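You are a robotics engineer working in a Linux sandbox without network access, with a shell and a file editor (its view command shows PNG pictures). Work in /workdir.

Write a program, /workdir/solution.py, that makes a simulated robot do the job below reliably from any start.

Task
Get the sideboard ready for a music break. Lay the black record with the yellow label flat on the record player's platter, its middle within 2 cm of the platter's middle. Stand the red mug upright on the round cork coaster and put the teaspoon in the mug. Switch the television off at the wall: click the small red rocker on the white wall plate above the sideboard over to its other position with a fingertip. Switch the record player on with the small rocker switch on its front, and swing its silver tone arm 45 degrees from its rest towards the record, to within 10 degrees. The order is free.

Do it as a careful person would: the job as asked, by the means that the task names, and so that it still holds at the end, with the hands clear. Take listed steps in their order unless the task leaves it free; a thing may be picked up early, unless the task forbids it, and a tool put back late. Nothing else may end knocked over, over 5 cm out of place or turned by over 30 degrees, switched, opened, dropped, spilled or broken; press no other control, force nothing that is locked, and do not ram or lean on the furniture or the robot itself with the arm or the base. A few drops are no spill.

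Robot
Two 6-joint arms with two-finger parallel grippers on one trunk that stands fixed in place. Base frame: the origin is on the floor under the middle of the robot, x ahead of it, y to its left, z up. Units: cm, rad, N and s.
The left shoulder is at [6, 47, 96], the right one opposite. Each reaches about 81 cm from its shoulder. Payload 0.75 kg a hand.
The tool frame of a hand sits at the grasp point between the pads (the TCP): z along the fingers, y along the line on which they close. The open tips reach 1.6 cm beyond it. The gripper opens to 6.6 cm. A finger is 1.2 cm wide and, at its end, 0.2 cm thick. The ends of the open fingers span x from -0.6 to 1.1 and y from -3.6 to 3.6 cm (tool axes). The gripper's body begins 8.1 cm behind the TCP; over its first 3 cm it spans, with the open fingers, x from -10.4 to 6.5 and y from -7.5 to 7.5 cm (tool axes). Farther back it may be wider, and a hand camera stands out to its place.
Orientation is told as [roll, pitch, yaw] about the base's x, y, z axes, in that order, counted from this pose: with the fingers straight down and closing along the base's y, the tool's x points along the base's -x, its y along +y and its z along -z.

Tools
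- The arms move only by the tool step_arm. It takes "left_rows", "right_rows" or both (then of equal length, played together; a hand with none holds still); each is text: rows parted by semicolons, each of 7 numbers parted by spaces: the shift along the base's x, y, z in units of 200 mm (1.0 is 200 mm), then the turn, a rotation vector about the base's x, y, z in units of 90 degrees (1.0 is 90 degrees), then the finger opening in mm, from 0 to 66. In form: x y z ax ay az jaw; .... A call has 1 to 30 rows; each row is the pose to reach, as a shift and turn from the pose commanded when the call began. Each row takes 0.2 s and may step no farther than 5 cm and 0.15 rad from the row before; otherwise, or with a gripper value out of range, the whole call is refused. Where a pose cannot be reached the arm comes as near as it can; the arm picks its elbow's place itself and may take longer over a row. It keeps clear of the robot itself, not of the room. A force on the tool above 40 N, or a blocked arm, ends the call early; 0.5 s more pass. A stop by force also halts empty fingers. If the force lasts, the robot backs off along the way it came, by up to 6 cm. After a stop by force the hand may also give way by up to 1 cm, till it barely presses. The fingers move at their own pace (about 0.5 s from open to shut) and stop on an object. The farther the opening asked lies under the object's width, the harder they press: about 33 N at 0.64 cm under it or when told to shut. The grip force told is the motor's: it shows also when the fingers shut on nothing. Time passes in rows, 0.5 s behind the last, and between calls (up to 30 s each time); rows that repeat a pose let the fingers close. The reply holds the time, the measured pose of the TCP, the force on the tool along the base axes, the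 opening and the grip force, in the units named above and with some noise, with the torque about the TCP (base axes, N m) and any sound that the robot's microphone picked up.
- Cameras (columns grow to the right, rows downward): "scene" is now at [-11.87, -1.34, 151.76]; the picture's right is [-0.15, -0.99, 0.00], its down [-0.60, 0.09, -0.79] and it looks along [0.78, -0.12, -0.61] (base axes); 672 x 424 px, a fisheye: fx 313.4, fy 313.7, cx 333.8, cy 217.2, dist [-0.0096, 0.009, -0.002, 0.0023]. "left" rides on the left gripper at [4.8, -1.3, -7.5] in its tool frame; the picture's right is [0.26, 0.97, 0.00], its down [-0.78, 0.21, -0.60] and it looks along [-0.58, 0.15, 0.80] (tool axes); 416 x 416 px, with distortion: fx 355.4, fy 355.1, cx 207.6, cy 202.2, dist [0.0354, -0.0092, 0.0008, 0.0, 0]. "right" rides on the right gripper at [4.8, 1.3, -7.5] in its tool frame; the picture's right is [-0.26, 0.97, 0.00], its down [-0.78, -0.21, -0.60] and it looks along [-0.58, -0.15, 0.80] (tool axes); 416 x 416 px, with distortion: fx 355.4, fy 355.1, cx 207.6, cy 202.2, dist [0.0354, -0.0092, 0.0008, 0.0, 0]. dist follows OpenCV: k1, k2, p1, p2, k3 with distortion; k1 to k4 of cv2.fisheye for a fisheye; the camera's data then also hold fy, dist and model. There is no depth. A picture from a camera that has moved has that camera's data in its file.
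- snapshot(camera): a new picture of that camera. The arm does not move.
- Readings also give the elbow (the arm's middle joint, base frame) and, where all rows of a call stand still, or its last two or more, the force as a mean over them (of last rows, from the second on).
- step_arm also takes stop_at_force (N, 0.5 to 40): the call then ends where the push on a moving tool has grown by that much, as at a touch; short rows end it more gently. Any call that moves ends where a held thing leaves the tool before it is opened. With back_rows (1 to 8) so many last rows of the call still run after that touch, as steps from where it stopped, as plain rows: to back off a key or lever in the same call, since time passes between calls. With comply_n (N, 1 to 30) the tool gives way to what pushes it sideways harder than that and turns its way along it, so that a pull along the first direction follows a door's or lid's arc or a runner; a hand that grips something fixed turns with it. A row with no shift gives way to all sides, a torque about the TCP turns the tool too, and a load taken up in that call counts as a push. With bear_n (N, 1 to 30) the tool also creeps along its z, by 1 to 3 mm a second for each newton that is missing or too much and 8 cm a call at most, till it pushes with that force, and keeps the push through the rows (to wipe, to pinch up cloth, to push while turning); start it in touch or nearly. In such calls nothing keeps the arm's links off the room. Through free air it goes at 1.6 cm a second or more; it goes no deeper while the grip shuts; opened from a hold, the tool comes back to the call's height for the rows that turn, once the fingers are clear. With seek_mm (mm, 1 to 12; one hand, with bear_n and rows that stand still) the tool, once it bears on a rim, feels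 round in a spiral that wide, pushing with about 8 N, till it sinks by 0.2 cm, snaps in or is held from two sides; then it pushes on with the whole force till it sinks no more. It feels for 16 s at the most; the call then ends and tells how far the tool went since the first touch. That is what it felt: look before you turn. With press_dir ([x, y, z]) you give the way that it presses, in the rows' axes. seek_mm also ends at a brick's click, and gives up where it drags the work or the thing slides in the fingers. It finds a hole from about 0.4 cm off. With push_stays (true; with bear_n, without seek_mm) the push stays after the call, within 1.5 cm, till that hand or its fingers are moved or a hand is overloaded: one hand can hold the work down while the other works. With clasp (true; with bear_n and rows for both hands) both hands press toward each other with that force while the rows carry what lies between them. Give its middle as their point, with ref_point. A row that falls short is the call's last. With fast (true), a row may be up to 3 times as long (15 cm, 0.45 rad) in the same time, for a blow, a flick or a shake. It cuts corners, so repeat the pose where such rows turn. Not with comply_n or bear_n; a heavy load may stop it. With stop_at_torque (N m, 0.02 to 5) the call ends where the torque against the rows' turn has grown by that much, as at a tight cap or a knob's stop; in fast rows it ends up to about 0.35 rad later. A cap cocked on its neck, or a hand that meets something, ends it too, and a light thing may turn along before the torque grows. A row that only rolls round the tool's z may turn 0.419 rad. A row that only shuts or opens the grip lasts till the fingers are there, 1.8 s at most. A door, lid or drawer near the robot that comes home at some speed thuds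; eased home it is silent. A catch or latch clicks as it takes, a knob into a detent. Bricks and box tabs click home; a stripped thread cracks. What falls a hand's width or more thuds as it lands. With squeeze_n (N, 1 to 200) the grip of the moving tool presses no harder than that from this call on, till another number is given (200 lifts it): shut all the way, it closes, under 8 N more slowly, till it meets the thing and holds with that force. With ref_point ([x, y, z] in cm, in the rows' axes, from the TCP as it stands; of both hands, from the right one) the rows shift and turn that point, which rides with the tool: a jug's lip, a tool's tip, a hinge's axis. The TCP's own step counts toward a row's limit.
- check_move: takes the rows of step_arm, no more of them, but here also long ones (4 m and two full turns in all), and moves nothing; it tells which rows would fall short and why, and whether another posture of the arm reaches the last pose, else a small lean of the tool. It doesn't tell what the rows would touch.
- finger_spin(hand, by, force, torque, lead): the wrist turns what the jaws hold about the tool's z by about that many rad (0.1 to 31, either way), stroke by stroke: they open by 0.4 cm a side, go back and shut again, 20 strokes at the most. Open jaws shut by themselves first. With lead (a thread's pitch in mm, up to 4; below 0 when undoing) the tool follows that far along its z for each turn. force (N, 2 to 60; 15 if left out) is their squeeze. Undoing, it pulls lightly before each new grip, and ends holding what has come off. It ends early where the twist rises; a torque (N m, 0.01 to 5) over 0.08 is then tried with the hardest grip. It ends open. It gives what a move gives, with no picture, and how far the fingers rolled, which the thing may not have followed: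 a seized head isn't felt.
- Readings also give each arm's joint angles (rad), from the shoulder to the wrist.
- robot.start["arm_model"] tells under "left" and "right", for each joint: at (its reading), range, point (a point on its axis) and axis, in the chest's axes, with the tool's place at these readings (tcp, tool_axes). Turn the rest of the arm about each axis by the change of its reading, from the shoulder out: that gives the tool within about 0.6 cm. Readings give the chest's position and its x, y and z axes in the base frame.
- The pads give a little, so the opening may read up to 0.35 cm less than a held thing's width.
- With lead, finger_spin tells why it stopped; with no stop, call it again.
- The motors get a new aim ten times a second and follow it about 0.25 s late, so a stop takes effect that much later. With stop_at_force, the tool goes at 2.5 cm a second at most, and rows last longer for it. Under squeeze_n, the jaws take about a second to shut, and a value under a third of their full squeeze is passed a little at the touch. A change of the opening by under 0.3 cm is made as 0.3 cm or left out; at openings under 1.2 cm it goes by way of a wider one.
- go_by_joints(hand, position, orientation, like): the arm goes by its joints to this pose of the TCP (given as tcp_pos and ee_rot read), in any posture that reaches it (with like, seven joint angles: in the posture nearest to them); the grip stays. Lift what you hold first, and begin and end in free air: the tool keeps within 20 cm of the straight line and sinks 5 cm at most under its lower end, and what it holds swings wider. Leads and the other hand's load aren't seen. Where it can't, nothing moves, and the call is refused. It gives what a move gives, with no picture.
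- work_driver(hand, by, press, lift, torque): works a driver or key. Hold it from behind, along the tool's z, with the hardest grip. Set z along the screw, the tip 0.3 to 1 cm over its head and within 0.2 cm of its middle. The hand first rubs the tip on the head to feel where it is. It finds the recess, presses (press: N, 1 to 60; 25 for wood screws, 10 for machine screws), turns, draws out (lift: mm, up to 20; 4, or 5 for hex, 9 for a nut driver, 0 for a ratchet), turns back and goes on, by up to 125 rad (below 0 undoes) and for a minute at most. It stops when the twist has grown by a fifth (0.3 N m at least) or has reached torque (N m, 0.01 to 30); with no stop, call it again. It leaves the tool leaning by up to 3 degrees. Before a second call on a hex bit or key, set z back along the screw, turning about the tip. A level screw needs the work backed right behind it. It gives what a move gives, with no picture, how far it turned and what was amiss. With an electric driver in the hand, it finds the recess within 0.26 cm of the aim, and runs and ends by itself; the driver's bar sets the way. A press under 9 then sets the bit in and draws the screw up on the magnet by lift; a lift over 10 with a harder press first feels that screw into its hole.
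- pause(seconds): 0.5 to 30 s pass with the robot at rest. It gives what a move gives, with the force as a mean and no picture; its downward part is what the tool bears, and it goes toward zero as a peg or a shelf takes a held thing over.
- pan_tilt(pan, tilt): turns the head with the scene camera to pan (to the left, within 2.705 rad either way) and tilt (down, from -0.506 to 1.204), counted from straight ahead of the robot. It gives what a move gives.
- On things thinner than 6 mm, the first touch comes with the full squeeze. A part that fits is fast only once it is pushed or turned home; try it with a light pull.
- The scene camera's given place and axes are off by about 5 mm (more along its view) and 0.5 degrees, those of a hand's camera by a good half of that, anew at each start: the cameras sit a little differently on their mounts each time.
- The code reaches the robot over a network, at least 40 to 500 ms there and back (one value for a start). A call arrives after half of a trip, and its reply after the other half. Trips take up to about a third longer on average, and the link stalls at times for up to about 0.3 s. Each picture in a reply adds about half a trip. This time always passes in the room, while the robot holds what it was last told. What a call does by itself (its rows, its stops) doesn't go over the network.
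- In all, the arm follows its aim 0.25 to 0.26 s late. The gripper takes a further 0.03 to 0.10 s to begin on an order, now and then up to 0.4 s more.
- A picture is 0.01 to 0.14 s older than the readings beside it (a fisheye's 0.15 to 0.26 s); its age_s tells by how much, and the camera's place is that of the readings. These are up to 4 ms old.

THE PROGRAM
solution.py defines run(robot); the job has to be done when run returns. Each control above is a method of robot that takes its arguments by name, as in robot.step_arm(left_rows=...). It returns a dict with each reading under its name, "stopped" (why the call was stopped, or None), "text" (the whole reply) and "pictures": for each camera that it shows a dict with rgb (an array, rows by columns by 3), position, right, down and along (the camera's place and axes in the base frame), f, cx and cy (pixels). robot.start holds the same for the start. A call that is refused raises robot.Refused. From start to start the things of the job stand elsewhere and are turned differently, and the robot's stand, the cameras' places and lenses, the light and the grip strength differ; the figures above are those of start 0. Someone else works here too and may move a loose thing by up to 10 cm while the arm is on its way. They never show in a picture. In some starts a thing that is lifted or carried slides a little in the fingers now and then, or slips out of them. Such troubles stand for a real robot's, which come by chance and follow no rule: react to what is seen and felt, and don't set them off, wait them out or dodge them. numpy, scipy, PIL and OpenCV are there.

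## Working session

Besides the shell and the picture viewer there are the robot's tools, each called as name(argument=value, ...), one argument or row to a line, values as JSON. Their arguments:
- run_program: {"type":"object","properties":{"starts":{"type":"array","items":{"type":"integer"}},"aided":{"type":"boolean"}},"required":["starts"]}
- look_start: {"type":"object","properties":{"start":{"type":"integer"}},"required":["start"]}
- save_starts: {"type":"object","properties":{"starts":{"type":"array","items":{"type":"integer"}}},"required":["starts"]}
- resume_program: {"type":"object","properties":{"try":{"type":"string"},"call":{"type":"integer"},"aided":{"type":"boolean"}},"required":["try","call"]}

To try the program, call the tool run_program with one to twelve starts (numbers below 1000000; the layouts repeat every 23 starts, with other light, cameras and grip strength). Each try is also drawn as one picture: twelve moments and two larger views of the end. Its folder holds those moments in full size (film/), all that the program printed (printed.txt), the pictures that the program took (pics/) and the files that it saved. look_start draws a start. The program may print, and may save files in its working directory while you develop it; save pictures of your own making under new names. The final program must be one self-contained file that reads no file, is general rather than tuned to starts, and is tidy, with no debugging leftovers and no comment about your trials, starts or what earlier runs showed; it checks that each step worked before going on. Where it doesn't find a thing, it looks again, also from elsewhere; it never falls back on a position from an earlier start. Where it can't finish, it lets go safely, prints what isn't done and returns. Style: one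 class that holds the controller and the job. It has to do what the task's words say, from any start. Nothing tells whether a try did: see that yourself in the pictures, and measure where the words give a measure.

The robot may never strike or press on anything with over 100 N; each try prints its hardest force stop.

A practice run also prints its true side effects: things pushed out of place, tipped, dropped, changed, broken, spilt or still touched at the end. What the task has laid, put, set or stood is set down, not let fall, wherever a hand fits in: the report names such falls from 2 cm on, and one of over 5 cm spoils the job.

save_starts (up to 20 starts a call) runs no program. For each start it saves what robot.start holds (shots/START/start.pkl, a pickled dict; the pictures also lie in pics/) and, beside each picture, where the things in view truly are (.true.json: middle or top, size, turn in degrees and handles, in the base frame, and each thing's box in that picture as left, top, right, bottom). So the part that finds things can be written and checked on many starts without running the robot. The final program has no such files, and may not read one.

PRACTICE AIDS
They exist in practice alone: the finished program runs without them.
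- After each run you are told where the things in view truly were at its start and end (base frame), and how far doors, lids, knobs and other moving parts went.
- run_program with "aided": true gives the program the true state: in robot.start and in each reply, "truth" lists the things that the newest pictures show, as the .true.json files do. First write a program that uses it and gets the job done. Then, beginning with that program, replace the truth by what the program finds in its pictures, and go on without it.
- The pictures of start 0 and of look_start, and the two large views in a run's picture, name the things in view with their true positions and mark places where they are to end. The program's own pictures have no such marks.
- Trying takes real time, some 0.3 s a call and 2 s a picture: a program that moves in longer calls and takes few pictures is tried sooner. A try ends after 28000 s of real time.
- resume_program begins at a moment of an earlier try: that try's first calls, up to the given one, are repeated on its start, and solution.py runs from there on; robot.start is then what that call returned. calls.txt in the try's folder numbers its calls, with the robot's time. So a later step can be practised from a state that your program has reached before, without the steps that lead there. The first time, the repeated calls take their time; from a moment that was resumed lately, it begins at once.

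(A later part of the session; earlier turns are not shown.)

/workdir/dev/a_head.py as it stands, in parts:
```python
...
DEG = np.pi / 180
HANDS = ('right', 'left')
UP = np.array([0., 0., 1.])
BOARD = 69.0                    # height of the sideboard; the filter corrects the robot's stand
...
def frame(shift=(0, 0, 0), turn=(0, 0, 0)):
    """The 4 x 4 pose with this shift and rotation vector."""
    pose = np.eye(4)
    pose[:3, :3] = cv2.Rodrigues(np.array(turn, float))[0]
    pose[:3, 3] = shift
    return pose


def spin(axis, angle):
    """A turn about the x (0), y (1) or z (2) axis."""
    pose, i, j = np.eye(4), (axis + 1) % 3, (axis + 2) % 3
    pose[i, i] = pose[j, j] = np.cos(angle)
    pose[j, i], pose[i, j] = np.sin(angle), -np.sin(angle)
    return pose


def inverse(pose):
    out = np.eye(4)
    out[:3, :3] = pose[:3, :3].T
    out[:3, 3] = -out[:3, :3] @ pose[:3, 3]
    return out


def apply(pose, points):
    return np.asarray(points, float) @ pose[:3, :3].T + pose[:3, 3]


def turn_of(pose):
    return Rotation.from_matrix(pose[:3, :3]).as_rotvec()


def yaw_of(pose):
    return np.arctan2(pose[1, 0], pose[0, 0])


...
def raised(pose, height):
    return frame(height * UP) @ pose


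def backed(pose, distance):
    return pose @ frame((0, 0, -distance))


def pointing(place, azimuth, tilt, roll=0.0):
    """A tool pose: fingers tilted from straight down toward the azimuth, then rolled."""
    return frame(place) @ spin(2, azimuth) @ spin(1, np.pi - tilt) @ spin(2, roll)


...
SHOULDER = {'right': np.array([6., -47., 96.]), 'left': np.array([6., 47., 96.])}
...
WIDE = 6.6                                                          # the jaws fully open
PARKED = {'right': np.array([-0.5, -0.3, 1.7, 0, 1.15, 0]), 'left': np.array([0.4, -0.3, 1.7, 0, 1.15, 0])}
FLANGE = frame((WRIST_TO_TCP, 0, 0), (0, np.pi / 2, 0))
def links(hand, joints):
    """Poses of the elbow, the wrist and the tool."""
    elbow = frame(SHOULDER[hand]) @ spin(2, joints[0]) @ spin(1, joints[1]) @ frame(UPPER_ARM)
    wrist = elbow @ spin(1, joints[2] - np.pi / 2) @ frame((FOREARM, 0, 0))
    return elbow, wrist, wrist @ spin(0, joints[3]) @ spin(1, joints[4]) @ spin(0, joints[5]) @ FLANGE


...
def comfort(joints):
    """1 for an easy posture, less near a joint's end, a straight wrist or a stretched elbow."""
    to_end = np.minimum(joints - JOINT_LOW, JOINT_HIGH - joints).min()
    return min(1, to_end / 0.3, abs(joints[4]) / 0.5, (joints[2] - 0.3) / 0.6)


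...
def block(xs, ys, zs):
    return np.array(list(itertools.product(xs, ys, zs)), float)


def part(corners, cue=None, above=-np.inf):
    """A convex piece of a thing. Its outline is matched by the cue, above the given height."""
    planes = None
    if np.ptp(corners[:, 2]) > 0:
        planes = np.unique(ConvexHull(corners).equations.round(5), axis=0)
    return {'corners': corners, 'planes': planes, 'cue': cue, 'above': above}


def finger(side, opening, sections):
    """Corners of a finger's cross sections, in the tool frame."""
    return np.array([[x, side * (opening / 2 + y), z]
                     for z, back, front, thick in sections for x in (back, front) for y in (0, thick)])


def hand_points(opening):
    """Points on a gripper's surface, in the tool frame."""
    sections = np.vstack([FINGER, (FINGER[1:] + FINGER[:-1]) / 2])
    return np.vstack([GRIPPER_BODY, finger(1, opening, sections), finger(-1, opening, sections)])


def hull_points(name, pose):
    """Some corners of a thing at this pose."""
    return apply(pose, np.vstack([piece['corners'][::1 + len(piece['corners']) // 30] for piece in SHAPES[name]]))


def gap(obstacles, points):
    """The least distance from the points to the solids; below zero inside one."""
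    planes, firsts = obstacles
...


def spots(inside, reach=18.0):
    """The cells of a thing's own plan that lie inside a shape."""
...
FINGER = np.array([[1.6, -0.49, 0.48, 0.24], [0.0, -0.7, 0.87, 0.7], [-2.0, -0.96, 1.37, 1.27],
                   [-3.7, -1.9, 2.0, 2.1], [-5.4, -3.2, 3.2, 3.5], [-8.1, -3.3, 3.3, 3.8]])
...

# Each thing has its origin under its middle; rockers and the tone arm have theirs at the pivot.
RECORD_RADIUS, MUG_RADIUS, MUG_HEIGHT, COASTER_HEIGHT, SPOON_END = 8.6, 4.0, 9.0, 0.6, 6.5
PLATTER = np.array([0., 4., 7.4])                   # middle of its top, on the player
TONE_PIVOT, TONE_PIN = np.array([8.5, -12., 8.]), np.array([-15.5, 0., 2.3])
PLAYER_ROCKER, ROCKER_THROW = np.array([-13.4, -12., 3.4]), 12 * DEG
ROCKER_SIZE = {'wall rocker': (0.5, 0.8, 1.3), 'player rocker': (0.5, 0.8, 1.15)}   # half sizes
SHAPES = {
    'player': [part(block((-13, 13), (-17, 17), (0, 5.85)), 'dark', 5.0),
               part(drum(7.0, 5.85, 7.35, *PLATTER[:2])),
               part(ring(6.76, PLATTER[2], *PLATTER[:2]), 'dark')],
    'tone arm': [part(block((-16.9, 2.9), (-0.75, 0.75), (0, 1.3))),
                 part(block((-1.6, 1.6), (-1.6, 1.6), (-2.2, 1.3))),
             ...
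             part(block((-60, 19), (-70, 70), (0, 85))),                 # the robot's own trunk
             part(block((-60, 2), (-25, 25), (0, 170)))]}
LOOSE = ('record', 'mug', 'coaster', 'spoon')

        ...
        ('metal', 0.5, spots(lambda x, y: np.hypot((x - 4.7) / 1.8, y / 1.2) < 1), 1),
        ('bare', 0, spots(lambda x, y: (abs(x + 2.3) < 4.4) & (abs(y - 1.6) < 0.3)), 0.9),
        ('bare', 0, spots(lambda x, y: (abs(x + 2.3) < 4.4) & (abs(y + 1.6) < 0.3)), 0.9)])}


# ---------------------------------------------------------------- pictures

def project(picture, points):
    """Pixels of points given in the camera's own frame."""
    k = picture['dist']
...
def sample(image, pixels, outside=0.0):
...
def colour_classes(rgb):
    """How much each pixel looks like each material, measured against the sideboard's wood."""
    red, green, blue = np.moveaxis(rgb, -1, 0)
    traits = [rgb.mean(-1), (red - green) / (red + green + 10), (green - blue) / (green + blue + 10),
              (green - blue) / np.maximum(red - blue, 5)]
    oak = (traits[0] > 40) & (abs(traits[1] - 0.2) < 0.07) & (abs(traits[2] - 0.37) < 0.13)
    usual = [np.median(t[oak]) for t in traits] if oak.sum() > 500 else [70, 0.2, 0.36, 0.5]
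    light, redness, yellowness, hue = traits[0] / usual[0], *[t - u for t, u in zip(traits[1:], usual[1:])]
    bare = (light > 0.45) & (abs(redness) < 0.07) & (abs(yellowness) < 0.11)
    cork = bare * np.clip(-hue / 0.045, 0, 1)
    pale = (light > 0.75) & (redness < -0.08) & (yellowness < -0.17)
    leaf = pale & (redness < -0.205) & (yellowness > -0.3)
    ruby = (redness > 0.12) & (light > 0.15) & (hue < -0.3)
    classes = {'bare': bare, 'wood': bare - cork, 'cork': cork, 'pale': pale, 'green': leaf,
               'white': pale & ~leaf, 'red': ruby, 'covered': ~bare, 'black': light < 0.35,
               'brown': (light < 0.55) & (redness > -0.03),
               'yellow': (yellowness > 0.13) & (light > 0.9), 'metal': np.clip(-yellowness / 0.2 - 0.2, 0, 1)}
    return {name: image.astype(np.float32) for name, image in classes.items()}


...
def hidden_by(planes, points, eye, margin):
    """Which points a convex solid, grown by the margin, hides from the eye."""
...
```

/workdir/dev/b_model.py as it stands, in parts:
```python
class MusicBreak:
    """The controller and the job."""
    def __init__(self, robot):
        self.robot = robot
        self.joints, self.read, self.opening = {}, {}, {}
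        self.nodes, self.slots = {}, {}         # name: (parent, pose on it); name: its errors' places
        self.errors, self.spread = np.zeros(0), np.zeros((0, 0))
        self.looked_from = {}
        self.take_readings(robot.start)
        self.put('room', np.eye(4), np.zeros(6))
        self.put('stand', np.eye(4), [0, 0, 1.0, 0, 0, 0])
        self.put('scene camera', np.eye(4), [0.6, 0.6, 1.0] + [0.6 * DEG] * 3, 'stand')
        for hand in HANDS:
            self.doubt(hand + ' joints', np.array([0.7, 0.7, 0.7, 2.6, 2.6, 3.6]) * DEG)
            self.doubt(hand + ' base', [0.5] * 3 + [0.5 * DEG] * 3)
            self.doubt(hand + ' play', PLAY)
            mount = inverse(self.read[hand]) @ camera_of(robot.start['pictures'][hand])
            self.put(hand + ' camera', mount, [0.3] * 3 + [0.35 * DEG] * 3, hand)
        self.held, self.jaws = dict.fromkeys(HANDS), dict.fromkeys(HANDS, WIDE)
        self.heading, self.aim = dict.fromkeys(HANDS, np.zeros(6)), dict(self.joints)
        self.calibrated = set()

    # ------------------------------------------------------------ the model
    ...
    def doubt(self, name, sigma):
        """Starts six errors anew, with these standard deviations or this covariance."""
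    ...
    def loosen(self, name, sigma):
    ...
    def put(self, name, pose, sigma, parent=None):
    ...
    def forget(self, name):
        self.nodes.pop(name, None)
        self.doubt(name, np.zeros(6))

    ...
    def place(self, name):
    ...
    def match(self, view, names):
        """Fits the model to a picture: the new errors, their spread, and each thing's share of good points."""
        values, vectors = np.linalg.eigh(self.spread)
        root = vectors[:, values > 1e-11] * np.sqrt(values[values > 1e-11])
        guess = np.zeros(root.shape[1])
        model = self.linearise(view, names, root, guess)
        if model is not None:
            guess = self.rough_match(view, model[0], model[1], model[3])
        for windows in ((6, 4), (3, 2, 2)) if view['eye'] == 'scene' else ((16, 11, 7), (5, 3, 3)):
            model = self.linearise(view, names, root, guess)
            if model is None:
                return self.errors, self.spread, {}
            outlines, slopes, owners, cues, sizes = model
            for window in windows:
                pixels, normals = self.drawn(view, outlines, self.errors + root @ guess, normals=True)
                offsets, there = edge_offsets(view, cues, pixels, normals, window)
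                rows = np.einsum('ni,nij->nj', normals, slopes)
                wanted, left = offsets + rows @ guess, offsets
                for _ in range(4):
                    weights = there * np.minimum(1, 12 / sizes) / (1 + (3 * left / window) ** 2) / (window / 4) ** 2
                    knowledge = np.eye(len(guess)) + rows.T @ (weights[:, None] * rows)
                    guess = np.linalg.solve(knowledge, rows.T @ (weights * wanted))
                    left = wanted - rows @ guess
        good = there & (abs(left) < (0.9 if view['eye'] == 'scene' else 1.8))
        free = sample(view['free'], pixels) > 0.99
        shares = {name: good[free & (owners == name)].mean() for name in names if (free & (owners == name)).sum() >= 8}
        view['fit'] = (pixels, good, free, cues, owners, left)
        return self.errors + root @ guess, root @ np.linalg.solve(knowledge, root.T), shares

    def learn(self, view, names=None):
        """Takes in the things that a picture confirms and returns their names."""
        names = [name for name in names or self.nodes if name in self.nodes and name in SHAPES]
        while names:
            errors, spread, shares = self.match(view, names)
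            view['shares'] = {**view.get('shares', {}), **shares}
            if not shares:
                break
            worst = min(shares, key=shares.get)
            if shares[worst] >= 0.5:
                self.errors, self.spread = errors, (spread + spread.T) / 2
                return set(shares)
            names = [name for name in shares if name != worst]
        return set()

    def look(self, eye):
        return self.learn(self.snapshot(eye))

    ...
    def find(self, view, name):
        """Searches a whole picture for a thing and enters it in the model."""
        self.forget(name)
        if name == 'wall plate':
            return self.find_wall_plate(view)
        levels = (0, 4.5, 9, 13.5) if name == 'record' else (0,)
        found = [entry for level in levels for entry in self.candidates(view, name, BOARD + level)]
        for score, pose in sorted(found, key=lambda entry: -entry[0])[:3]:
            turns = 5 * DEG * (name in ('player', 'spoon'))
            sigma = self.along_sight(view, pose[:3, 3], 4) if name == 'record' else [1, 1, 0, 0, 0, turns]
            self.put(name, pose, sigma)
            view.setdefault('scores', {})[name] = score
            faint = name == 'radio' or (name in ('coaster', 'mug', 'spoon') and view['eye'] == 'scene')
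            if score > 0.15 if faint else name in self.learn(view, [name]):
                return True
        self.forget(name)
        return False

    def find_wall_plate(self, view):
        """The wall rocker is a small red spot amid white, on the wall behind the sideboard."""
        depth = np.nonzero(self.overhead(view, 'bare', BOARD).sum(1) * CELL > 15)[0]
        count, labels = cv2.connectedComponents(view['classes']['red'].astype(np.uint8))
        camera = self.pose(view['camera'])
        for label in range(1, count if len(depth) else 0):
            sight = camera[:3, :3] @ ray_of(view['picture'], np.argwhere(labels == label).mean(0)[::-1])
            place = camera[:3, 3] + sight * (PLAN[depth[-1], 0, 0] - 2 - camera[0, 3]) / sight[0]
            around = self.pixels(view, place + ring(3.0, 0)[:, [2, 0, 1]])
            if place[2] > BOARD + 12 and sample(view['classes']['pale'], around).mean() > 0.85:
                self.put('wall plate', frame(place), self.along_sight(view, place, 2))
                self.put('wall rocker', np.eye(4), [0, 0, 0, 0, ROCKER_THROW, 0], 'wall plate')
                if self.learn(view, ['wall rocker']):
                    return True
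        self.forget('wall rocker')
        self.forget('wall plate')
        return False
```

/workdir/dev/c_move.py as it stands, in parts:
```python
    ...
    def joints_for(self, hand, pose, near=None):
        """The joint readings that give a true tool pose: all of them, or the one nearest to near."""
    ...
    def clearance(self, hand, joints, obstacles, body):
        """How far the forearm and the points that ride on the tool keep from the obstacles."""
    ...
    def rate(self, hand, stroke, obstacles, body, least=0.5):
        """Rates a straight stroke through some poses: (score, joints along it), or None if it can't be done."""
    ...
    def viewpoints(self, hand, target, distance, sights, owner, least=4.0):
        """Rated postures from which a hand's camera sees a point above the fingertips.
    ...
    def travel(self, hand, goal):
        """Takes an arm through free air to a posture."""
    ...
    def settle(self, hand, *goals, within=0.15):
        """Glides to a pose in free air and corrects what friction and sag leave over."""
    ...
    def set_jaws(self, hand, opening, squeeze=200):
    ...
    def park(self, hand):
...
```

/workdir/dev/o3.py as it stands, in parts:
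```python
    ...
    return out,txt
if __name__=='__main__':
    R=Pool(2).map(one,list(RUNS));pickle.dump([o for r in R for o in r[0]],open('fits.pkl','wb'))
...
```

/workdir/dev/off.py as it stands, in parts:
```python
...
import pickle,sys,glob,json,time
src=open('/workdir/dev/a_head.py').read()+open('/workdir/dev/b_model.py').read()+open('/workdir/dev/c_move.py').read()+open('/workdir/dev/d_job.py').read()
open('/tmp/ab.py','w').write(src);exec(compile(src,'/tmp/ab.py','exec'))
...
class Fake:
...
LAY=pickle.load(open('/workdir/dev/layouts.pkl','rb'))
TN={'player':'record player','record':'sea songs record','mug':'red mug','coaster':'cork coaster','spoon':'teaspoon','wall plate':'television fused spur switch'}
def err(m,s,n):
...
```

View /workdir/dev/s.png

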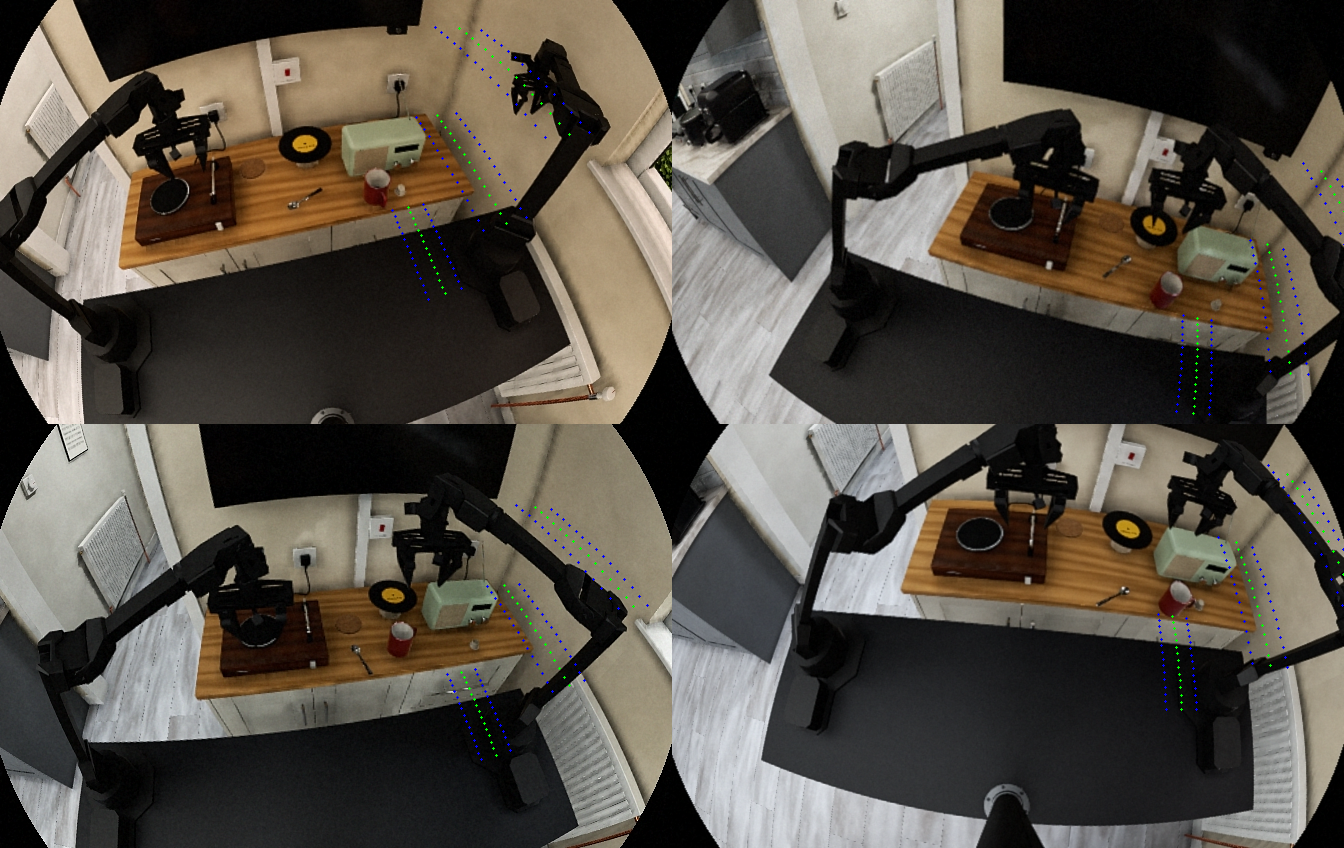

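```bash
cd /workdir/dev; python - <<'E'
s=open('a_head.py').read()
s=s.replace("np.array([-0.5, -0.3, 1.7, 0, 1.15, 0]), 'left': np.array([0.4, -0.3, 1.7, 0, 1.15, 0])","np.array([-0.4, -0.6, 2.0, 0, 1.3, 0]), 'left': np.array([0.3, -0.6, 2.0, 0, 1.3, 0])")
s=s.replace("""             part(block((-60, 2), (-25, 25), (0, 170)))]}""","""             part(block((-60, 2), (-25, 25), (0, 170))),
             *[part(block((-60, 150), (76 * side, 150 * side), (0, 170))) for side in (1, -1)]]}""")
s=s.replace("LOOSE = ('record', 'mug', 'coaster', 'spoon')","LANDMARKS = ('player', 'player rocker', 'wall rocker', 'record')")
s=s.replace("""        ('bare', 0, spots(lambda x, y: (abs(x + 2.3) < 4.4) & (abs(y - 1.6) < 0.3)), 0.9),
        ('bare', 0, spots(lambda x, y: (abs(x + 2.3) < 4.4) & (abs(y + 1.6) < 0.3)), 0.9)])}""","""        ('bare', 0, spots(lambda x, y: (abs(x + 2.3) < 4.4) & (abs(y - 1.6) < 0.4)), 0.9),
        ('bare', 0, spots(lambda x, y: (abs(x + 2.3) < 4.4) & (abs(y + 1.6) < 0.4)), 0.9),
        ('bare', 0, spots(lambda x, y: (abs(np.hypot(x - 4.7, y) - 2.9) < 0.3) & (x > 4)), 0.8)])}""")
s=s.replace("'metal': np.clip(-yellowness / 0.2 - 0.2, 0, 1)}","'metal': np.clip(-yellowness / 0.16 - 0.15, 0, 1) * (redness < 0.03)}")
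s=s.replace('''

# ---------------------------------------------------------------- pictures
''','''

# ---------------------------------------------------------------- how things are taken and set down

TIP = 1.6                       # from the grasp point to the fingertips
RECORD_BITE = 1.7               # how far the fingertips reach in over the record's rim
MUG_FLOOR = 0.7
GOES_TO = {'record': 'player', 'mug': 'coaster', 'spoon': 'mug'}
JAWS_TO_TAKE = {'record': 3.0, 'mug': 3.6, 'spoon': 3.2}
JAWS_TO_LEAVE = {'record': 1.8, 'mug': 3.4, 'spoon': 2.6}
HELD_WIDTH = {'record': (-1, 0.6), 'mug': (0.15, 1.9), 'spoon': (0.45, 1.6)}


def grasps(name):
    """Ways to take a thing, as (liking, tool poses from a look to the grip), in its own frame."""
    if name == 'record':
        for azimuth, roll in itertools.product(np.arange(-90, 91, 10) * DEG, (90 * DEG, -90 * DEG)):
            grip = spin(2, azimuth) @ pointing((RECORD_BITE - TIP - RECORD_RADIUS, 0, 0.6), 0, 87 * DEG, roll)
            yield 0, [raised(backed(grip, 6), 3), backed(grip, 3.5), grip]
    elif name == 'mug':
        for around, side, tilt in itertools.product(np.arange(45, 316, 15) * DEG, (1, -1), (10, 22, 34, 46)):
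            for roll in (0, np.pi):
                grip = spin(2, around) @ pointing((MUG_RADIUS - 0.35, 0, MUG_HEIGHT - 1.4), side * 90 * DEG, tilt * DEG, roll)
                yield -0.012 * tilt, [raised(backed(grip, 4), 3), raised(backed(grip, 1.5), 2.5), grip]
    else:
        for tilt, roll in itertools.product(np.array([0, 12, 24, 36, -12, -24]) * DEG, (0, np.pi)):
            grip = backed(pointing((2.4 - SPOON_END, 0, 0.5 * abs(np.sin(tilt)) - 0.1), 0, tilt, roll), TIP)
            yield -abs(tilt), [raised(backed(grip, 4), 1), raised(grip, 1.5), grip]


def in_hand(name, grip):
    """A thing's pose in the tool frame, once the fingers have shut at this pose in its own frame."""
    if name == 'record':
        side = np.sign(grip[2, 1]) * 90 * DEG
        grip = pointing((*grip[:2, 3], 0.1), np.arctan2(grip[1, 2], grip[0, 2]), 90 * DEG, -side)
    return inverse(grip)


def placings(name, held):
    """Ways to set a thing down, as (liking, tool poses from above to the end), in its support's frame.

    The record lands with its far side first and then lies down flat between the giving fingers.
    """
    grip = inverse(held)
    if name == 'record':
        from_rim = frame((RECORD_RADIUS, 0, 0)) @ spin(2, -np.arctan2(grip[1, 2], grip[0, 2])) @ grip
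        for azimuth, pitch in itertools.product(np.arange(-90, 91, 7.5) * DEG, (22, 27, 32, 38)):
            rim = frame(PLATTER) @ spin(2, azimuth) @ frame((-RECORD_RADIUS - 0.2, 0, 0))
            yield -0.03 * pitch, [raised(rim, height) @ spin(1, angle * DEG) @ from_rim
                                  for height, angle in ((9, pitch - 14), (4, pitch - 9), (0.6, pitch))]
    elif name == 'mug':
        for yaw in np.arange(0, 360, 15) * DEG:
            yield 0, [frame((0, 0, COASTER_HEIGHT + height)) @ spin(2, yaw) @ grip for height in (4.5, 1.2, 0)]
    else:
        for azimuth, slope in itertools.product(np.arange(0, 360, 15) * DEG, (72, 84)):
            bowl = spin(2, azimuth) @ frame((0.8, 0, MUG_FLOOR + 0.3)) @ spin(1, slope * DEG) @ frame((-SPOON_END, 0, -0.4))
            yield -0.02 * slope, [raised(bowl, height) @ grip for height in (11, 5, 0)]


# ---------------------------------------------------------------- pictures
''')
open('a_head.py','w').write(s)
s=open('b_model.py').read()
s=s.replace("""    def learn(self, view, names=None):""","""    def learn(self, view, names=LANDMARKS):""").replace("names = [name for name in names or self.nodes if name in self.nodes and name in SHAPES]","names = [name for name in dict.fromkeys(names) if name in self.nodes]")
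s=s.replace("""    def look(self, eye):
        return self.learn(self.snapshot(eye))""","""    def look(self, eye, *names):
        return self.learn(self.snapshot(eye), LANDMARKS + names)""")
s=s.replace("        view['fit'] = (pixels, good, free, cues, owners, left)\n","        view['fit'] = (pixels, good, free, cues, owners, left, normals, guess @ guess)\n        if guess @ guess > 45:\n            shares = {name: min(share, 0.49) - (name not in LANDMARKS[:3]) for name, share in shares.items()}\n")
s=s.replace("""        self.nodes.pop(name, None)
        self.doubt(name, np.zeros(6))""","""        for other in [other for other, (parent, _) in self.nodes.items() if name in (other, parent)]:
            del self.nodes[other]
            self.doubt(other, np.zeros(6))""").replace("        self.forget('wall rocker')\n","")
open('b_model.py','w').write(s)
E
cat > d_job.py <<'E'
    # ------------------------------------------------------------ finding the things

    def enter(self, view, name):
        """Finds a thing in a picture, along with what belongs to it."""
        if not self.find(view, name):
            return False
        if name == 'player':
            self.put('tone arm', frame(TONE_PIVOT), np.zeros(6), 'player')
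            self.put('player rocker', frame(PLAYER_ROCKER), [0.05] * 3 + [0, ROCKER_THROW, 0], 'player')
        if name == 'record' and self.place(name)[2] > BOARD + 3 and self.miss('record') > 15:
            self.put('jar', self.pose(name), np.zeros(6))
        if name == 'mug':
            self.turn_to_fit(view, 'mug', np.arange(0, 360, 5), 'red', HANDLE_LINE)
        return True

    def turn_to_fit(self, view, name, yaws, cue, points, beside=None):
        """Turns a thing about its own axis till some of its points show the cue best; returns the yaw."""
        parent, base = self.nodes[name]
        pose, eye = self.pose(name) @ spin(2, -yaw_of(base)), self.place(view['camera'])

        def shown(points, yaw):
            world = apply(pose @ spin(2, yaw * DEG), points)
            pixels = self.pixels(view, world)
            seen = sample(view['free'], pixels) > 0.99
            if name == 'mug':
                seen &= ~hidden_by(SHAPES[name][0]['planes'] @ inverse(pose), world, eye, 0.5)
            return np.where(seen, np.minimum(sample(view['cues'][cue], pixels), 0.5), 0.03).mean()

        scores = [shown(points, yaw) - (0 if beside is None else shown(beside, yaw)) for yaw in yaws]
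        best = yaws[np.argmax(ndimage.gaussian_filter1d(scores, 1))] * DEG
        self.put(name, pose @ spin(2, best) if parent is None else base @ spin(2, best - yaw_of(base)),
                 [0.4, 0.4, 0, 0, 0, 0] if parent is None else np.zeros(6), parent)
        view['scan'] = scores
        return best

    def survey(self, names):
        """Parks the arms and finds things in the head camera's picture; returns those that it missed."""
        for hand in HANDS:
            self.park(hand)
        view = self.snapshot('scene')
        self.learn(view)
        return [name for name in names if not self.enter(view, name)]

    def search(self, *names):
        """Finds things with the head camera, turned if need be, or else with the hands' cameras."""
        missing = names
        for pan, tilt in ((-0.15, 0.85), (0.35, 0.7), (-0.55, 0.7)):
            if missing and (pan, tilt) != self.head:
                self.head = pan, tilt
                self.command('pan_tilt', pan=pan, tilt=tilt)
            missing = missing and self.survey(missing)
        for y in (-25, -45, -5, 15) if 'player' in self.nodes and 'wall plate' in self.nodes else ():
            if missing:
                target = np.array([*self.place('player')[:2] + (0, y - 12), BOARD])
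                view = self.view_of(self.nearest_hand(target), target, 42, 'room', ALL_ROUND)
                missing = [name for name in missing if not self.enter(view, name)]
        if missing:
            raise RuntimeError('cannot find the ' + ' or the '.join(missing))

    def nearest_hand(self, place):
        return min(HANDS, key=lambda hand: np.linalg.norm(place - SHOULDER[hand]) - 12 * (hand in self.calibrated))

    def use(self, hand):
        """Gets an arm ready: the other one parked, its own errors learnt from a few different looks."""
        self.park(HANDS[hand == 'right'])
        self.set_jaws(hand, WIDE)
        if hand in self.calibrated:
            return
        options = [(name, self.viewpoints(hand, apply(self.pose(name), point), 37, ALL_ROUND, name, least=7))
                   for name, point in (('player', (2, -4, 8)), ('record', (0, 0, 0))) if name in self.nodes]
        options, used, good = [found for _, found in options if found], [], 0
        for found in options * 6:
            used.append(max(found, key=lambda o: o[0] + 0.6 * min([2] + [np.linalg.norm(o[1] - q) for q in used]))[1])
            self.travel(hand, used[-1])
            good += bool(self.look(hand))
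            if good == 3:
                return self.calibrated.add(hand)
        raise RuntimeError(f'the {hand} camera cannot make out the player')

    def view_of(self, hand, target, distance, owner, sights):
        """Takes a picture of a point with a hand's camera, from a side not tried before."""
        self.use(hand)
        options = self.viewpoints(hand, target, distance, sights, owner)
        if not options:
            raise RuntimeError(f'the {hand} camera cannot get a view of the {owner}')
        tried = self.tried_views.setdefault(owner, [])
        joints = max(options, key=lambda o: o[0] - 0.15 * np.linalg.norm(o[1] - self.joints[hand])
                     - sum(np.linalg.norm(o[1] - q) < 0.7 for q in tried))[1]
        tried.append(joints)
        self.travel(hand, joints)
        view = self.snapshot(hand)
        self.learn(view, [name for name in LANDMARKS if name != owner])
        return view

    def inspect(self, name):
        """Measures a loose thing from close above."""
        for _ in range(3):
            if name not in self.nodes:
                self.search(name)
            middle = self.place(name) + UP * (MUG_HEIGHT - 2 if name == 'mug' else 0)
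            if self.enter(self.view_of(self.nearest_hand(middle), middle, 30, name, ALL_ROUND), name):
                return
        raise RuntimeError(f'cannot make out the {name}')

    def miss(self, name):
        """How far a thing is from where it belongs, seen from above."""
        goal = apply(self.pose('player'), PLATTER) if name == 'record' else self.place(GOES_TO[name])
        return np.linalg.norm((self.place(name) - goal)[:2])

    # ------------------------------------------------------------ carrying

    def best_placing(self, hand, name, held, near, obstacles):
        """The best way to set down a thing held like this: (score, tool poses on its support, joints)."""
        support, body = self.pose(GOES_TO[name]), hand_points(JAWS_TO_LEAVE[name])
        around, load = self.obstacles([name, GOES_TO[name]]), hull_points(name, held)
        load = load[apply(inverse(held), load)[:, 2] > 0.5] if name == 'mug' else load[:0]
        best = None
        for liking, stroke in placings(name, held):
            poses = [support @ pose for pose in stroke]
            rated = self.rate(hand, poses, obstacles, body[body[:, 2] < -0.5])
            if rated:
                room = min(gap(around, apply(pose, load)) for pose in poses) if len(load) else 1
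                score = rated[0] + liking - 0.12 * np.linalg.norm(rated[1][0] - near) + min(room, 1)
                if room > 0.15 and (best is None or score > best[0]):
                    best = score, stroke, rated[1][0]
        return best

    def plan(self, name):
        """The best way to take a thing so that it can be set down: (hand, tool poses on it, joints), or None."""
        pose, obstacles, picks = self.pose(name), self.obstacles([name]), []
        body = hand_points(JAWS_TO_TAKE[name])
        for hand, (liking, stroke) in itertools.product(HANDS, grasps(name)):
            rated = self.rate(hand, [pose @ p for p in stroke], obstacles, body[body[:, 2] < -0.5])
            if rated and self.clearance(hand, rated[1][0], obstacles, hand_points(WIDE)) > 1:
                picks.append((rated[0] + liking + 0.3 * (hand in self.calibrated), hand, stroke, rated[1][0]))
        plans = []
        for score, hand, stroke, joints in sorted(picks, key=lambda pick: -pick[0]):
            placing = self.best_placing(hand, name, in_hand(name, stroke[-1]), joints, obstacles)
            plans += [(score + placing[0], hand, stroke, joints)] if placing else []
            if len(plans) == 25:
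                break
        return max(plans, key=lambda plan: plan[0])[1:] if plans else None

    def pick(self, name, hand, stroke, joints):
        """Goes to a thing, looks whether it is still there, takes it and lifts it."""
        self.use(hand)
        self.travel(hand, joints)
        self.loosen(name, [0.3, 0.3, 0, 0, 0, 0.02 * (name == 'spoon')])
        if name not in self.look(hand, name):
            self.forget(name)
            raise RuntimeError(f'the {name} is no longer where it was')
        _, near, grip = [self.pose(name) @ pose for pose in stroke]
        self.set_jaws(hand, JAWS_TO_TAKE[name])
        self.settle(hand, near)
        if self.glide(hand, grip, step=0.6) > 0.9:
            raise RuntimeError(f'something is in the way at the {name}')
        self.set_jaws(hand, 0)
        held = in_hand(name, inverse(self.pose(name)) @ self.pose(hand))
        self.put(name, held, [0.25] * 3 + [2 * DEG] * 3, hand)
        self.held[hand] = name
        self.check_grip(hand)
        self.glide(hand, raised(grip, 4.5))
        self.check_grip(hand)

    def check_grip(self, hand):
        least, most = HELD_WIDTH[self.held[hand]]
        if not least < self.opening[hand] < most:
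            raise RuntimeError(f'the {self.held[hand]} is not properly in the fingers')

    def set_down(self, name, hand):
        """Takes the held thing to its place, lets go and draws back."""
        held = inverse(self.pose(hand)) @ self.pose(name)
        placing = self.best_placing(hand, name, held, self.joints[hand], self.obstacles())
        if placing is None:
            raise RuntimeError(f'no way to set the {name} down')
        self.travel(hand, placing[2])
        self.check_grip(hand)
        self.look(hand, name)
        self.look('scene', name)
        above, near, end = [self.pose(GOES_TO[name]) @ pose for pose in placing[1]]
        self.settle(hand, near)
        self.glide(hand, raised(end, -0.2 * (name == 'mug')), step=0.5)
        self.set_jaws(hand, JAWS_TO_LEAVE[name])
        lying = self.pose(name)
        self.held[hand] = None
        self.forget(name)
        if name == 'mug':
            self.put(name, frame((*lying[:2, 3], BOARD + COASTER_HEIGHT)) @ spin(2, yaw_of(lying)), [0.4, 0.4, 0, 0, 0, 0])
            self.glide(hand, raised(end, 3), raised(backed(end, 3), 5))
        else:
            self.glide(hand, backed(end, 3.5), raised(backed(end, 6), 3))
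        if name == 'record':
            self.put(name, self.pose('player') @ frame(PLATTER), [0.8, 0.8, 0, 0, 0, 0])
        self.set_jaws(hand, WIDE)

    def carry(self, name):
        self.inspect(name)
        plan = self.plan(name)
        if plan is None:
            return False
        self.pick(name, *plan)
        self.set_down(name, plan[0])
        return True

    # ------------------------------------------------------------ tone arm and rockers

    def best_stroke(self, options, opening, without):
        """Of (liking, tool poses, tag) the best for either hand: (hand, tag, joints at its start)."""
        obstacles, body, rated = self.obstacles(without), hand_points(opening), []
        for (liking, stroke, tag), hand in itertools.product(options, HANDS):
            entry = self.rate(hand, stroke, obstacles, body[body[:, 2] < -1])
            if entry and self.clearance(hand, entry[1][0], obstacles, hand_points(WIDE)) > 1:
                rated.append((entry[0] + liking + 0.3 * (hand in self.calibrated), hand, tag, entry[1][0]))
        if not rated:
            raise RuntimeError(f'cannot reach the {without[0]}')
        return max(rated, key=lambda entry: entry[0])[1:]

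    def tone_arm_angle(self):
        """Measures how far the tone arm stands from its rest, toward the record."""
        middle = apply(self.pose('player'), TONE_PIVOT + (-8, 3, 0))
        view = self.view_of(self.nearest_hand(middle), middle, 34, 'tone arm', ALL_ROUND)
        tube = block(np.arange(-12.5, -2.5, 0.5), (-0.15, 0, 0.15), [0.8])
        return -self.turn_to_fit(view, 'tone arm', np.arange(-60, 6, 0.5), 'white', tube,
                                 np.vstack([tube + (0, side, 0) for side in (-1.1, 1.1)]))

    def swing_tone_arm(self, start):
        """Takes the tone arm lightly by its pin and leads it round."""
        def stroke(azimuth, tilt, roll):
            pins = [apply(self.pose('player') @ frame(TONE_PIVOT) @ spin(2, -angle), TONE_PIN + (0, 0, 0.2))
                    for angle in np.linspace(start, TONE_GOAL, 7)]
            arc = [backed(pointing(pin, azimuth * DEG, tilt * DEG, roll * DEG), TIP - 0.7) for pin in pins]
            return [raised(backed(arc[0], 4), 2), raised(arc[0], 2), *arc, raised(backed(arc[-1], 2), 4)]

        ways = itertools.product(range(-90, 91, 15), (15, 30, 45), (0, 180))
        hand, way, joints = self.best_stroke([(-0.01 * way[1], stroke(*way), way) for way in ways], 3.0, ['tone arm'])
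        self.use(hand)
        self.travel(hand, joints)
        self.look(hand)
        _, near, pin, *arc, away = stroke(*way)
        self.set_jaws(hand, 3.0)
        self.settle(hand, near)
        self.settle(hand, pin, within=0.25)
        self.set_jaws(hand, 0, squeeze=12)
        if self.opening[hand] > 0.4:
            self.glide(hand, *arc)
        self.set_jaws(hand, 2.6)
        self.glide(hand, raised(backed(self.pose(hand), 2), 4))
        self.nodes['tone arm'] = ('player', frame(TONE_PIVOT) @ spin(2, -TONE_GOAL))

    def rocker_lean(self, name):
        """Measures a rocker's lean from the side: above zero, its lower half stands out."""
        parent, base = self.nodes[name]
        middle = self.place(name)
        view = self.view_of(self.nearest_hand(middle), middle, 17, name, ASIDE)
        self.put(name, frame(base[:3, 3]), [0.05] * 3 + [0, ROCKER_THROW, 0], parent)
        self.learn(view, [name])
        return self.errors[self.slots[name]][4]

    def press_rocker(self, name, lean):
        """Presses the half of a rocker that stands out, with the shut fingertips."""
        depth, _, height = ROCKER_SIZE[name]

        def stroke(azimuth, tilt, roll):
            seat = self.pose(self.nodes[name][0]) @ frame(self.nodes[name][1][:3, 3] + self.errors[self.slots[name]][:3])
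            tool = pointing((0, 0, 0), azimuth * DEG, tilt * DEG, roll * DEG)
            tips = apply(tool, np.vstack([finger(side, 0, FINGER[:1]) for side in (1, -1)]))
            leading = np.average(tips, 0, np.exp(8 * tips[:, 0]))
            spot = apply(spin(1, -np.sign(lean) * ROCKER_THROW), (-depth, 0, -np.sign(lean) * 0.6 * height))
            pressed = frame(spot - leading) @ tool
            return [seat @ pose for pose in (backed(frame((-2, 0, 0)) @ pressed, 3.5), frame((-1.6, 0, 0)) @ pressed,
                                             frame((0.2, 0, 0)) @ pressed)]

        ways = itertools.product(range(-30, 31, 15), range(45, 106, 10), (0, 90, 180, -90))
        hand, way, joints = self.best_stroke(
            [(-0.015 * np.hypot(way[0], way[1] - 90), stroke(*way), way) for way in ways], 0, [name])
        self.use(hand)
        self.travel(hand, joints)
        self.look(hand)
        away, near, pressed = stroke(*way)
        self.set_jaws(hand, 0, squeeze=15)
        self.settle(hand, near, within=0.1)
        self.glide(hand, pressed, step=0.3)
        self.glide(hand, near, away)
        self.set_jaws(hand, WIDE)

    # ------------------------------------------------------------ the job

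    def work(self):
        self.search('player', 'wall plate', 'record', 'radio', 'mug', 'coaster', 'spoon')
        self.inspect('coaster')
        self.inspect('mug')
        if self.carry('record'):
            self.inspect('record')
            self.carry('mug')
        else:
            self.carry('mug')
            self.carry('record')
        self.carry('spoon')
        self.view_of('right', self.place('mug') + 7 * UP, 26, 'mug', ALL_ROUND)
        self.swing_tone_arm(self.tone_arm_angle())
        print('tone', self.tone_arm_angle() / DEG)
        for name in ROCKER_SIZE:
            lean = self.rocker_lean(name)
            self.press_rocker(name, ROCKER_THROW * (1 if name == 'player rocker' else -1))
            print(name, lean / DEG, self.rocker_lean(name) / DEG)
        self.survey([])


E
python - <<'E'
s=open('a_head.py').read()
s=s.replace("MUG_FLOOR = 0.7\n","""MUG_FLOOR = 0.7
HANDLE_LINE = np.array([[r, 0, z] for r, z in ((4.9, 7.3), (5.4, 7.3), (5.9, 7.1), (6.4, 6.6), (6.7, 5.8), (6.7, 4.5))])
TONE_GOAL = 45 * DEG
ALL_ROUND = [(0, 0)] + list(itertools.product(range(-120, 121, 30), (15, 30, 45)))     # azimuth, tilt
ASIDE = list(itertools.product((-55, -45, 45, 55), (60, 75, 90)))
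""")
open('a_head.py','w').write(s)
s=open('b_model.py').read()
s=s.replace("        self.calibrated = set()\n","        self.calibrated, self.tried_views, self.head = set(), {}, None\n")
open('b_model.py','w').write(s)
E
cat > tail_dev.py <<'E'
import pickle, traceback, time
class Dev(MusicBreak):
    "practice only: logs calls and views"
    LOG, VIEWS = [], []
    def say(self, *a): print(f"[{self.reply['t']:.0f}]", *a, file=self.out, flush=True)
    def command(self, call, **k):
        r = super().command(call, **k)
        self.LOG.append((call, k, {n: v for n, v in r.items() if n != 'pictures'}))
        h = k.get('hand') or ('left' if 'left_rows' in k else 'right')
        tx = r['text']; snd = [l for l in tx.split('\n') if 'sound' in l.lower() or 'click' in l or 'thud' in l]
        self.say(' ', len(self.LOG), call[:4], h[0], self.place(h).round(2), 'jaw', self.opening[h], 'F', r[h + '_ft_force'], r['stopped'] or '', *snd)
        return r
    def snapshot(self, eye):
        v = super().snapshot(eye); v['n'] = len(self.VIEWS)
        self.VIEWS.append(dict(eye=eye, picture=v['picture'], fits=[], reply={n: x for n, x in self.reply.items() if n != 'pictures'}, before=self.state()))
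        return v
    def state(self):
        import copy
        return copy.deepcopy({k: v for k, v in self.__dict__.items() if k not in ('robot', 'out', 'reply')})
    def learn(self, view, names=LANDMARKS):
        view.pop('fit', None); view['shares'] = {}
        ok = super().learn(view, names)
        if 'fit' in view:
            self.VIEWS[view['n']]['fits'].append(dict(fit=view['fit'], ok=ok, poses={n: self.pose(n) for n in [*self.nodes, *HANDS]}))
            self.say('view', view['n'], view['eye'], {k: round(float(x), 2) for k, x in view['shares'].items()}, 'z2 %.0f' % view['fit'][-1], 'ok' if ok else 'NONE')
        return ok
    def find(self, view, name):
        ok = super().find(view, name)
        self.say('find', view['n'], name, ok, 'score %.2f' % view.get('scores', {}).get(name, 0), *((self.place(name).round(2), round(yaw_of(self.pose(name)) / DEG)) if ok else ()))
        return ok
    def glide(self, hand, *goals, **k):
        d = super().glide(hand, *goals, **k)
        self.say('   glide err', (self.place(hand) - goals[-1][:3, 3]).round(2), 'rot %.1f' % (np.linalg.norm(turn_of(inverse(self.pose(hand)) @ goals[-1])) / DEG))
        return d
def _wrap(n):
    def f(self, *a, **k):
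        self.say('>>', n, *[x for x in a if isinstance(x, (str, float))])
        r = getattr(MusicBreak, n)(self, *a, **k)
        if isinstance(r, (float, bool, np.floating, np.bool_)): self.say('<<', n, r)
        return r
    return f
for _n in 'inspect plan pick set_down swing_tone_arm tone_arm_angle rocker_lean press_rocker search recover'.split():
    if hasattr(MusicBreak, _n): setattr(Dev, _n, _wrap(_n))
def run(robot):
    np.set_printoptions(precision=2, suppress=True, linewidth=200)
    Dev.out = open('trace.txt', 'w'); Dev.LOG, Dev.VIEWS = [], []
    job = Dev(robot)
    try:
        job.work()
    except Exception:
        print(traceback.format_exc()[-700:])
    pickle.dump(dict(start=robot.start, log=Dev.LOG, views=Dev.VIEWS, end=job.state()), open('log.pkl', 'wb'))
E
cat > build.sh <<'E'
cd /workdir/dev; cat a_head.py b_model.py c_move.py d_job.py tail_${1:-dev}.py > ../solution.py; python -m py_compile ../solution.py
E
cat > o4.py <<'E'
from off import *
st=pickle.load(open('../shots/0/start.pkl','rb'))
def world(s):
    m=MusicBreak(Fake(st));T=LAY[s];o=np.array(T['sea songs record']['centre'])-[60,-31,78.1];Z=np.zeros(6)
    m.put('player',frame(o+[52.4,12,69]),Z);m.put('tone arm',frame(TONE_PIVOT),Z,'player');m.put('player rocker',frame(PLAYER_ROCKER),Z,'player')
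    m.put('wall plate',frame(o+[75.5,-29.3,96.8]),Z);m.put('wall rocker',np.eye(4),Z,'wall plate');m.put('radio',frame(o+[54.4,-56,69]),Z)
    for n in('record','jar'): m.put(n,frame(o+[60,-31,78]),Z)
    t=T['red mug'];m.put('mug',frame([*t['centre'][:2],69])@spin(2,t['yaw']*DEG)@frame((-1.65,0,0)),Z)
    m.put('coaster',frame([*T['cork coaster']['centre'][:2],69]),Z);t=T['teaspoon'];m.put('spoon',frame([*t['centre'][:2],69])@spin(2,(t['yaw']+90)*DEG),Z)
    m.calibrated={'right'};return m
def desc(p): z=p[:3,2];return f"az{np.degrees(np.arctan2(z[1],z[0])):.0f} t{np.degrees(np.arccos(-z[2])):.0f}"
def do(m,n):
    p=m.plan(n)
    if p is None: return None
    h,stk,q=p;held=in_hand(n,stk[-1]);g=m.pose(n)@stk[-1];b=m.best_placing(h,n,held,q,m.obstacles([n]));e=m.pose(GOES_TO[n])@b[1][-1]
    m.put(n,m.pose('player')@frame(PLATTER) if n=='record' else e@held,np.zeros(6));return f"{n[:3]} {h[0]} {desc(g)}>{desc(e)} {b[0]:.1f}"
def one(s):
    m=world(s);t=time.time();r=do(m,'record');o=[r,do(m,'mug')] if r else [do(m,'mug'),do(m,'record')];o.append(do(m,'spoon'));return s,o,round(time.time()-t)
if __name__=='__main__':
    from multiprocessing import Pool
    print(links('right',PARKED['right'])[2][:3,3])
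    for r in Pool(2).map(one,range(23)): print(*r)
E
export OMP_NUM_THREADS=1 OPENBLAS_NUM_THREADS=1; python o4.py
```

```text
[ 30.03 -57.16 111.14]
0 ['rec r az-10 t87>az38 t52 0.3', 'mug r az-130 t34>az-0 t34 2.4', 'spo r az-12 t0>az45 t72 0.1'] 3
1 ['mug r az22 t10>az60 t10 2.7', 'rec r az0 t87>az30 t58 0.4', 'spo r az15 t12>az60 t60 1.2'] 2
2 [None, None, None] 1
3 ['rec r az0 t87>az37 t52 0.3', 'mug r az113 t10>az135 t10 3.0', 'spo r az38 t0>az-0 t72 0.5'] 4
4 ['rec r az0 t87>az37 t52 0.3', 'mug r az-112 t10>az-90 t10 3.0', 'spo r az-23 t12>az75 t60 1.2'] 4
5 ['rec r az0 t87>az37 t52 0.3', 'mug r az-1 t10>az45 t10 3.1', 'spo r az-8 t0>az75 t72 0.5'] 3
6 ['mug r az17 t10>az75 t10 2.8', None, 'spo r az93 t12>az-15 t60 1.2'] 3
7 ['mug r az76 t34>az45 t34 2.8', None, None] 2
8 ['rec r az-10 t87>az38 t52 0.3', 'mug r az-104 t10>az-75 t10 3.0', 'spo r az-1 t0>az75 t72 0.5'] 2
9 ['rec r az-30 t87>az37 t52 0.1', 'mug r az-4 t10>az60 t10 2.8', 'spo r az154 t0>az30 t72 0.4'] 2
10 ['rec r az0 t87>az37 t52 0.3', 'mug r az-100 t34>az0 t34 2.7', 'spo r az-91 t12>az60 t60 1.0'] 3
11 ['rec r az0 t87>az37 t52 0.3', 'mug r az-109 t46>az0 t46 2.5', 'spo r az-56 t24>az45 t48 1.2'] 3
12 ['rec r az0 t87>az37 t52 0.3', 'mug r az-15 t10>az30 t10 3.1', 'spo r az172 t0>az15 t72 0.5'] 2
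13 ['rec r az-30 t87>az37 t52 0.1', 'mug r az-127 t34>az-0 t34 2.7', 'spo r az-152 t0>az15 t72 0.3'] 1
14 ['rec r az-10 t87>az38 t52 0.3', 'mug r az114 t22>az60 t22 2.8', 'spo r az-84 t0>az45 t72 0.3'] 2
15 ['mug r az44 t34>az45 t34 2.7', None, 'spo r az-61 t24>az60 t48 1.3'] 3
16 ['rec r az0 t87>az37 t52 0.3', 'mug r az-143 t10>az-45 t10 2.9', 'spo r az103 t12>az-15 t60 1.2'] 3
17 ['mug r az-57 t34>az30 t34 1.7', None, 'spo r az-38 t24>az45 t48 1.0'] 3
18 ['rec r az-10 t87>az38 t52 0.3', 'mug r az-59 t34>az30 t34 2.7', 'spo r az51 t12>az-0 t60 1.1'] 2
19 ['rec r az-10 t87>az38 t52 0.3', 'mug r az-46 t22>az45 t22 2.8', 'spo r az104 t12>az-0 t60 1.2'] 2
20 ['mug r az-31 t10>az60 t10 2.9', None, None] 2
21 ['mug r az-47 t22>az30 t22 1.5', None, 'spo r az-47 t24>az60 t48 1.5'] 3
22 ['mug r az-82 t22>az-15 t22 2.9', None, None] 2
```

```bash
cd /workdir/dev; sed -i 's/90 \* DEG, -side)/90 * DEG, side)/' a_head.py; cat > o5.py <<'E'
from o4 import *
for s,h in ((0,'right'),(6,'right'),(17,'right'),(1,'right'),(2,'left')):
    m=world(s);obst=m.obstacles(['record','mug']);body=hand_points(1.8);body=body[body[:,2]<-.5];print('L',s)
    for off in ((0,0),(-1,-.5),(-2,-1),(-3,-1),(-4,0),(-3,-3),(-4,-2)):
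        R=[]
        for az,p,roll in itertools.product(range(-30,70,5),range(10,45,4),(90,-90)):
            rim=m.pose('player')@frame(PLATTER+[*off,0])@spin(2,az*DEG)@frame((-8.6,0,.6))@spin(1,p*DEG)@pointing((.1,0,.1),0,90*DEG,roll*DEG)
            Q=m.joints_for(h,rim)
            if Q:
                q=max(Q,key=comfort);R.append((min(m.clearance(h,q,obst,body),1.5)+min(comfort(q),.7)*3-.02*p,az,p,roll,round(float(m.clearance(h,q,obst,body)),1),round(float(comfort(q)),2)))
        print('  ',off,*[r[1:] for r in sorted(R)[::-1][:2]])
E
python o5.py
```

```text
L 0
   (0, 0) (45, 42, 90, 1.3, 0.5) (40, 42, 90, 1.4, 0.43)
   (-1, -0.5) (40, 42, 90, 1.4, 0.55) (40, 38, 90, 1.2, 0.58)
   (-2, -1) (40, 42, 90, 1.4, 0.66) (40, 42, -90, 1.4, 0.66)
   (-3, -1) (40, 42, 90, 1.4, 0.66) (40, 42, -90, 1.4, 0.66)
   (-4, 0) (40, 42, 90, 1.4, 0.67) (40, 42, -90, 1.4, 0.67)
   (-3, -3) (35, 42, 90, 1.4, 0.78) (35, 42, -90, 1.4, 0.78)
   (-4, -2) (35, 42, 90, 1.4, 0.77) (35, 42, -90, 1.4, 0.77)
L 6
   (0, 0) (45, 38, 90, 1.1, 0.14) (40, 38, 90, 1.2, 0.06)
   (-1, -0.5) (45, 38, 90, 1.2, 0.29) (45, 42, 90, 1.4, 0.23)
   (-2, -1) (45, 42, 90, 1.4, 0.39) (40, 34, 90, 1.2, 0.38)
   (-3, -1) (45, 42, 90, 1.4, 0.47) (45, 42, -90, 1.4, 0.47)
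   (-4, 0) (50, 42, 90, 1.4, 0.47) (50, 42, -90, 1.4, 0.47)
   (-3, -3) (40, 42, 90, 1.4, 0.57) (40, 42, -90, 1.4, 0.57)
   (-4, -2) (40, 42, 90, 1.4, 0.58) (40, 42, -90, 1.4, 0.58)
L 17
   (0, 0) (50, 34, 90, 0.4, 0.01) (50, 34, -90, 0.4, 0.01)
   (-1, -0.5) (45, 38, 90, 1.2, 0.05) (50, 38, 90, 0.8, 0.13)
   (-2, -1) (50, 38, 90, 1.1, 0.28) (45, 38, 90, 1.2, 0.2)
   (-3, -1) (50, 38, 90, 1.2, 0.35) (50, 38, -90, 1.2, 0.35)
   (-4, 0) (55, 38, 90, 1.2, 0.33) (55, 42, 90, 1.4, 0.28)
   (-3, -3) (45, 38, 90, 1.3, 0.51) (45, 38, -90, 1.3, 0.51)
   (-4, -2) (50, 42, 90, 1.4, 0.49) (50, 42, -90, 1.4, 0.49)
L 1
   (0, 0) (35, 42, 90, 1.4, 0.53) (35, 42, -90, 1.4, 0.53)
   (-1, -0.5) (35, 42, 90, 1.4, 0.64) (35, 42, -90, 1.4, 0.64)
   (-2, -1) (30, 42, 90, 1.4, 0.67) (30, 42, -90, 1.4, 0.67)
   (-3, -1) (30, 42, 90, 1.4, 0.73) (30, 42, -90, 1.4, 0.73)
   (-4, 0) (30, 42, 90, 1.4, 0.69) (30, 42, -90, 1.4, 0.69)
   (-3, -3) (30, 42, 90, 1.4, 0.74) (30, 42, -90, 1.4, 0.74)
   (-4, -2) (30, 42, 90, 1.4, 0.79) (30, 42, -90, 1.4, 0.79)
L 2
   (0, 0) (35, 42, 90, 1.4, 1.0) (35, 42, -90, 1.4, 1.0)
   (-1, -0.5) (45, 42, 90, 1.4, 1.0) (-30, 42, 90, 1.4, 1.0)
   (-2, -1) (-20, 42, 90, 1.4, 1.0) (-20, 42, -90, 1.4, 1.0)
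   (-3, -1) (40, 42, 90, 1.4, 1.0) (40, 42, -90, 1.4, 1.0)
   (-4, 0) (0, 42, 90, 1.5, 1.0) (0, 42, -90, 1.5, 1.0)
   (-3, -3) (40, 42, 90, 1.4, 1.0) (40, 42, -90, 1.4, 1.0)
   (-4, -2) (0, 42, 90, 1.5, 1.0) (0, 42, -90, 1.5, 1.0)
```

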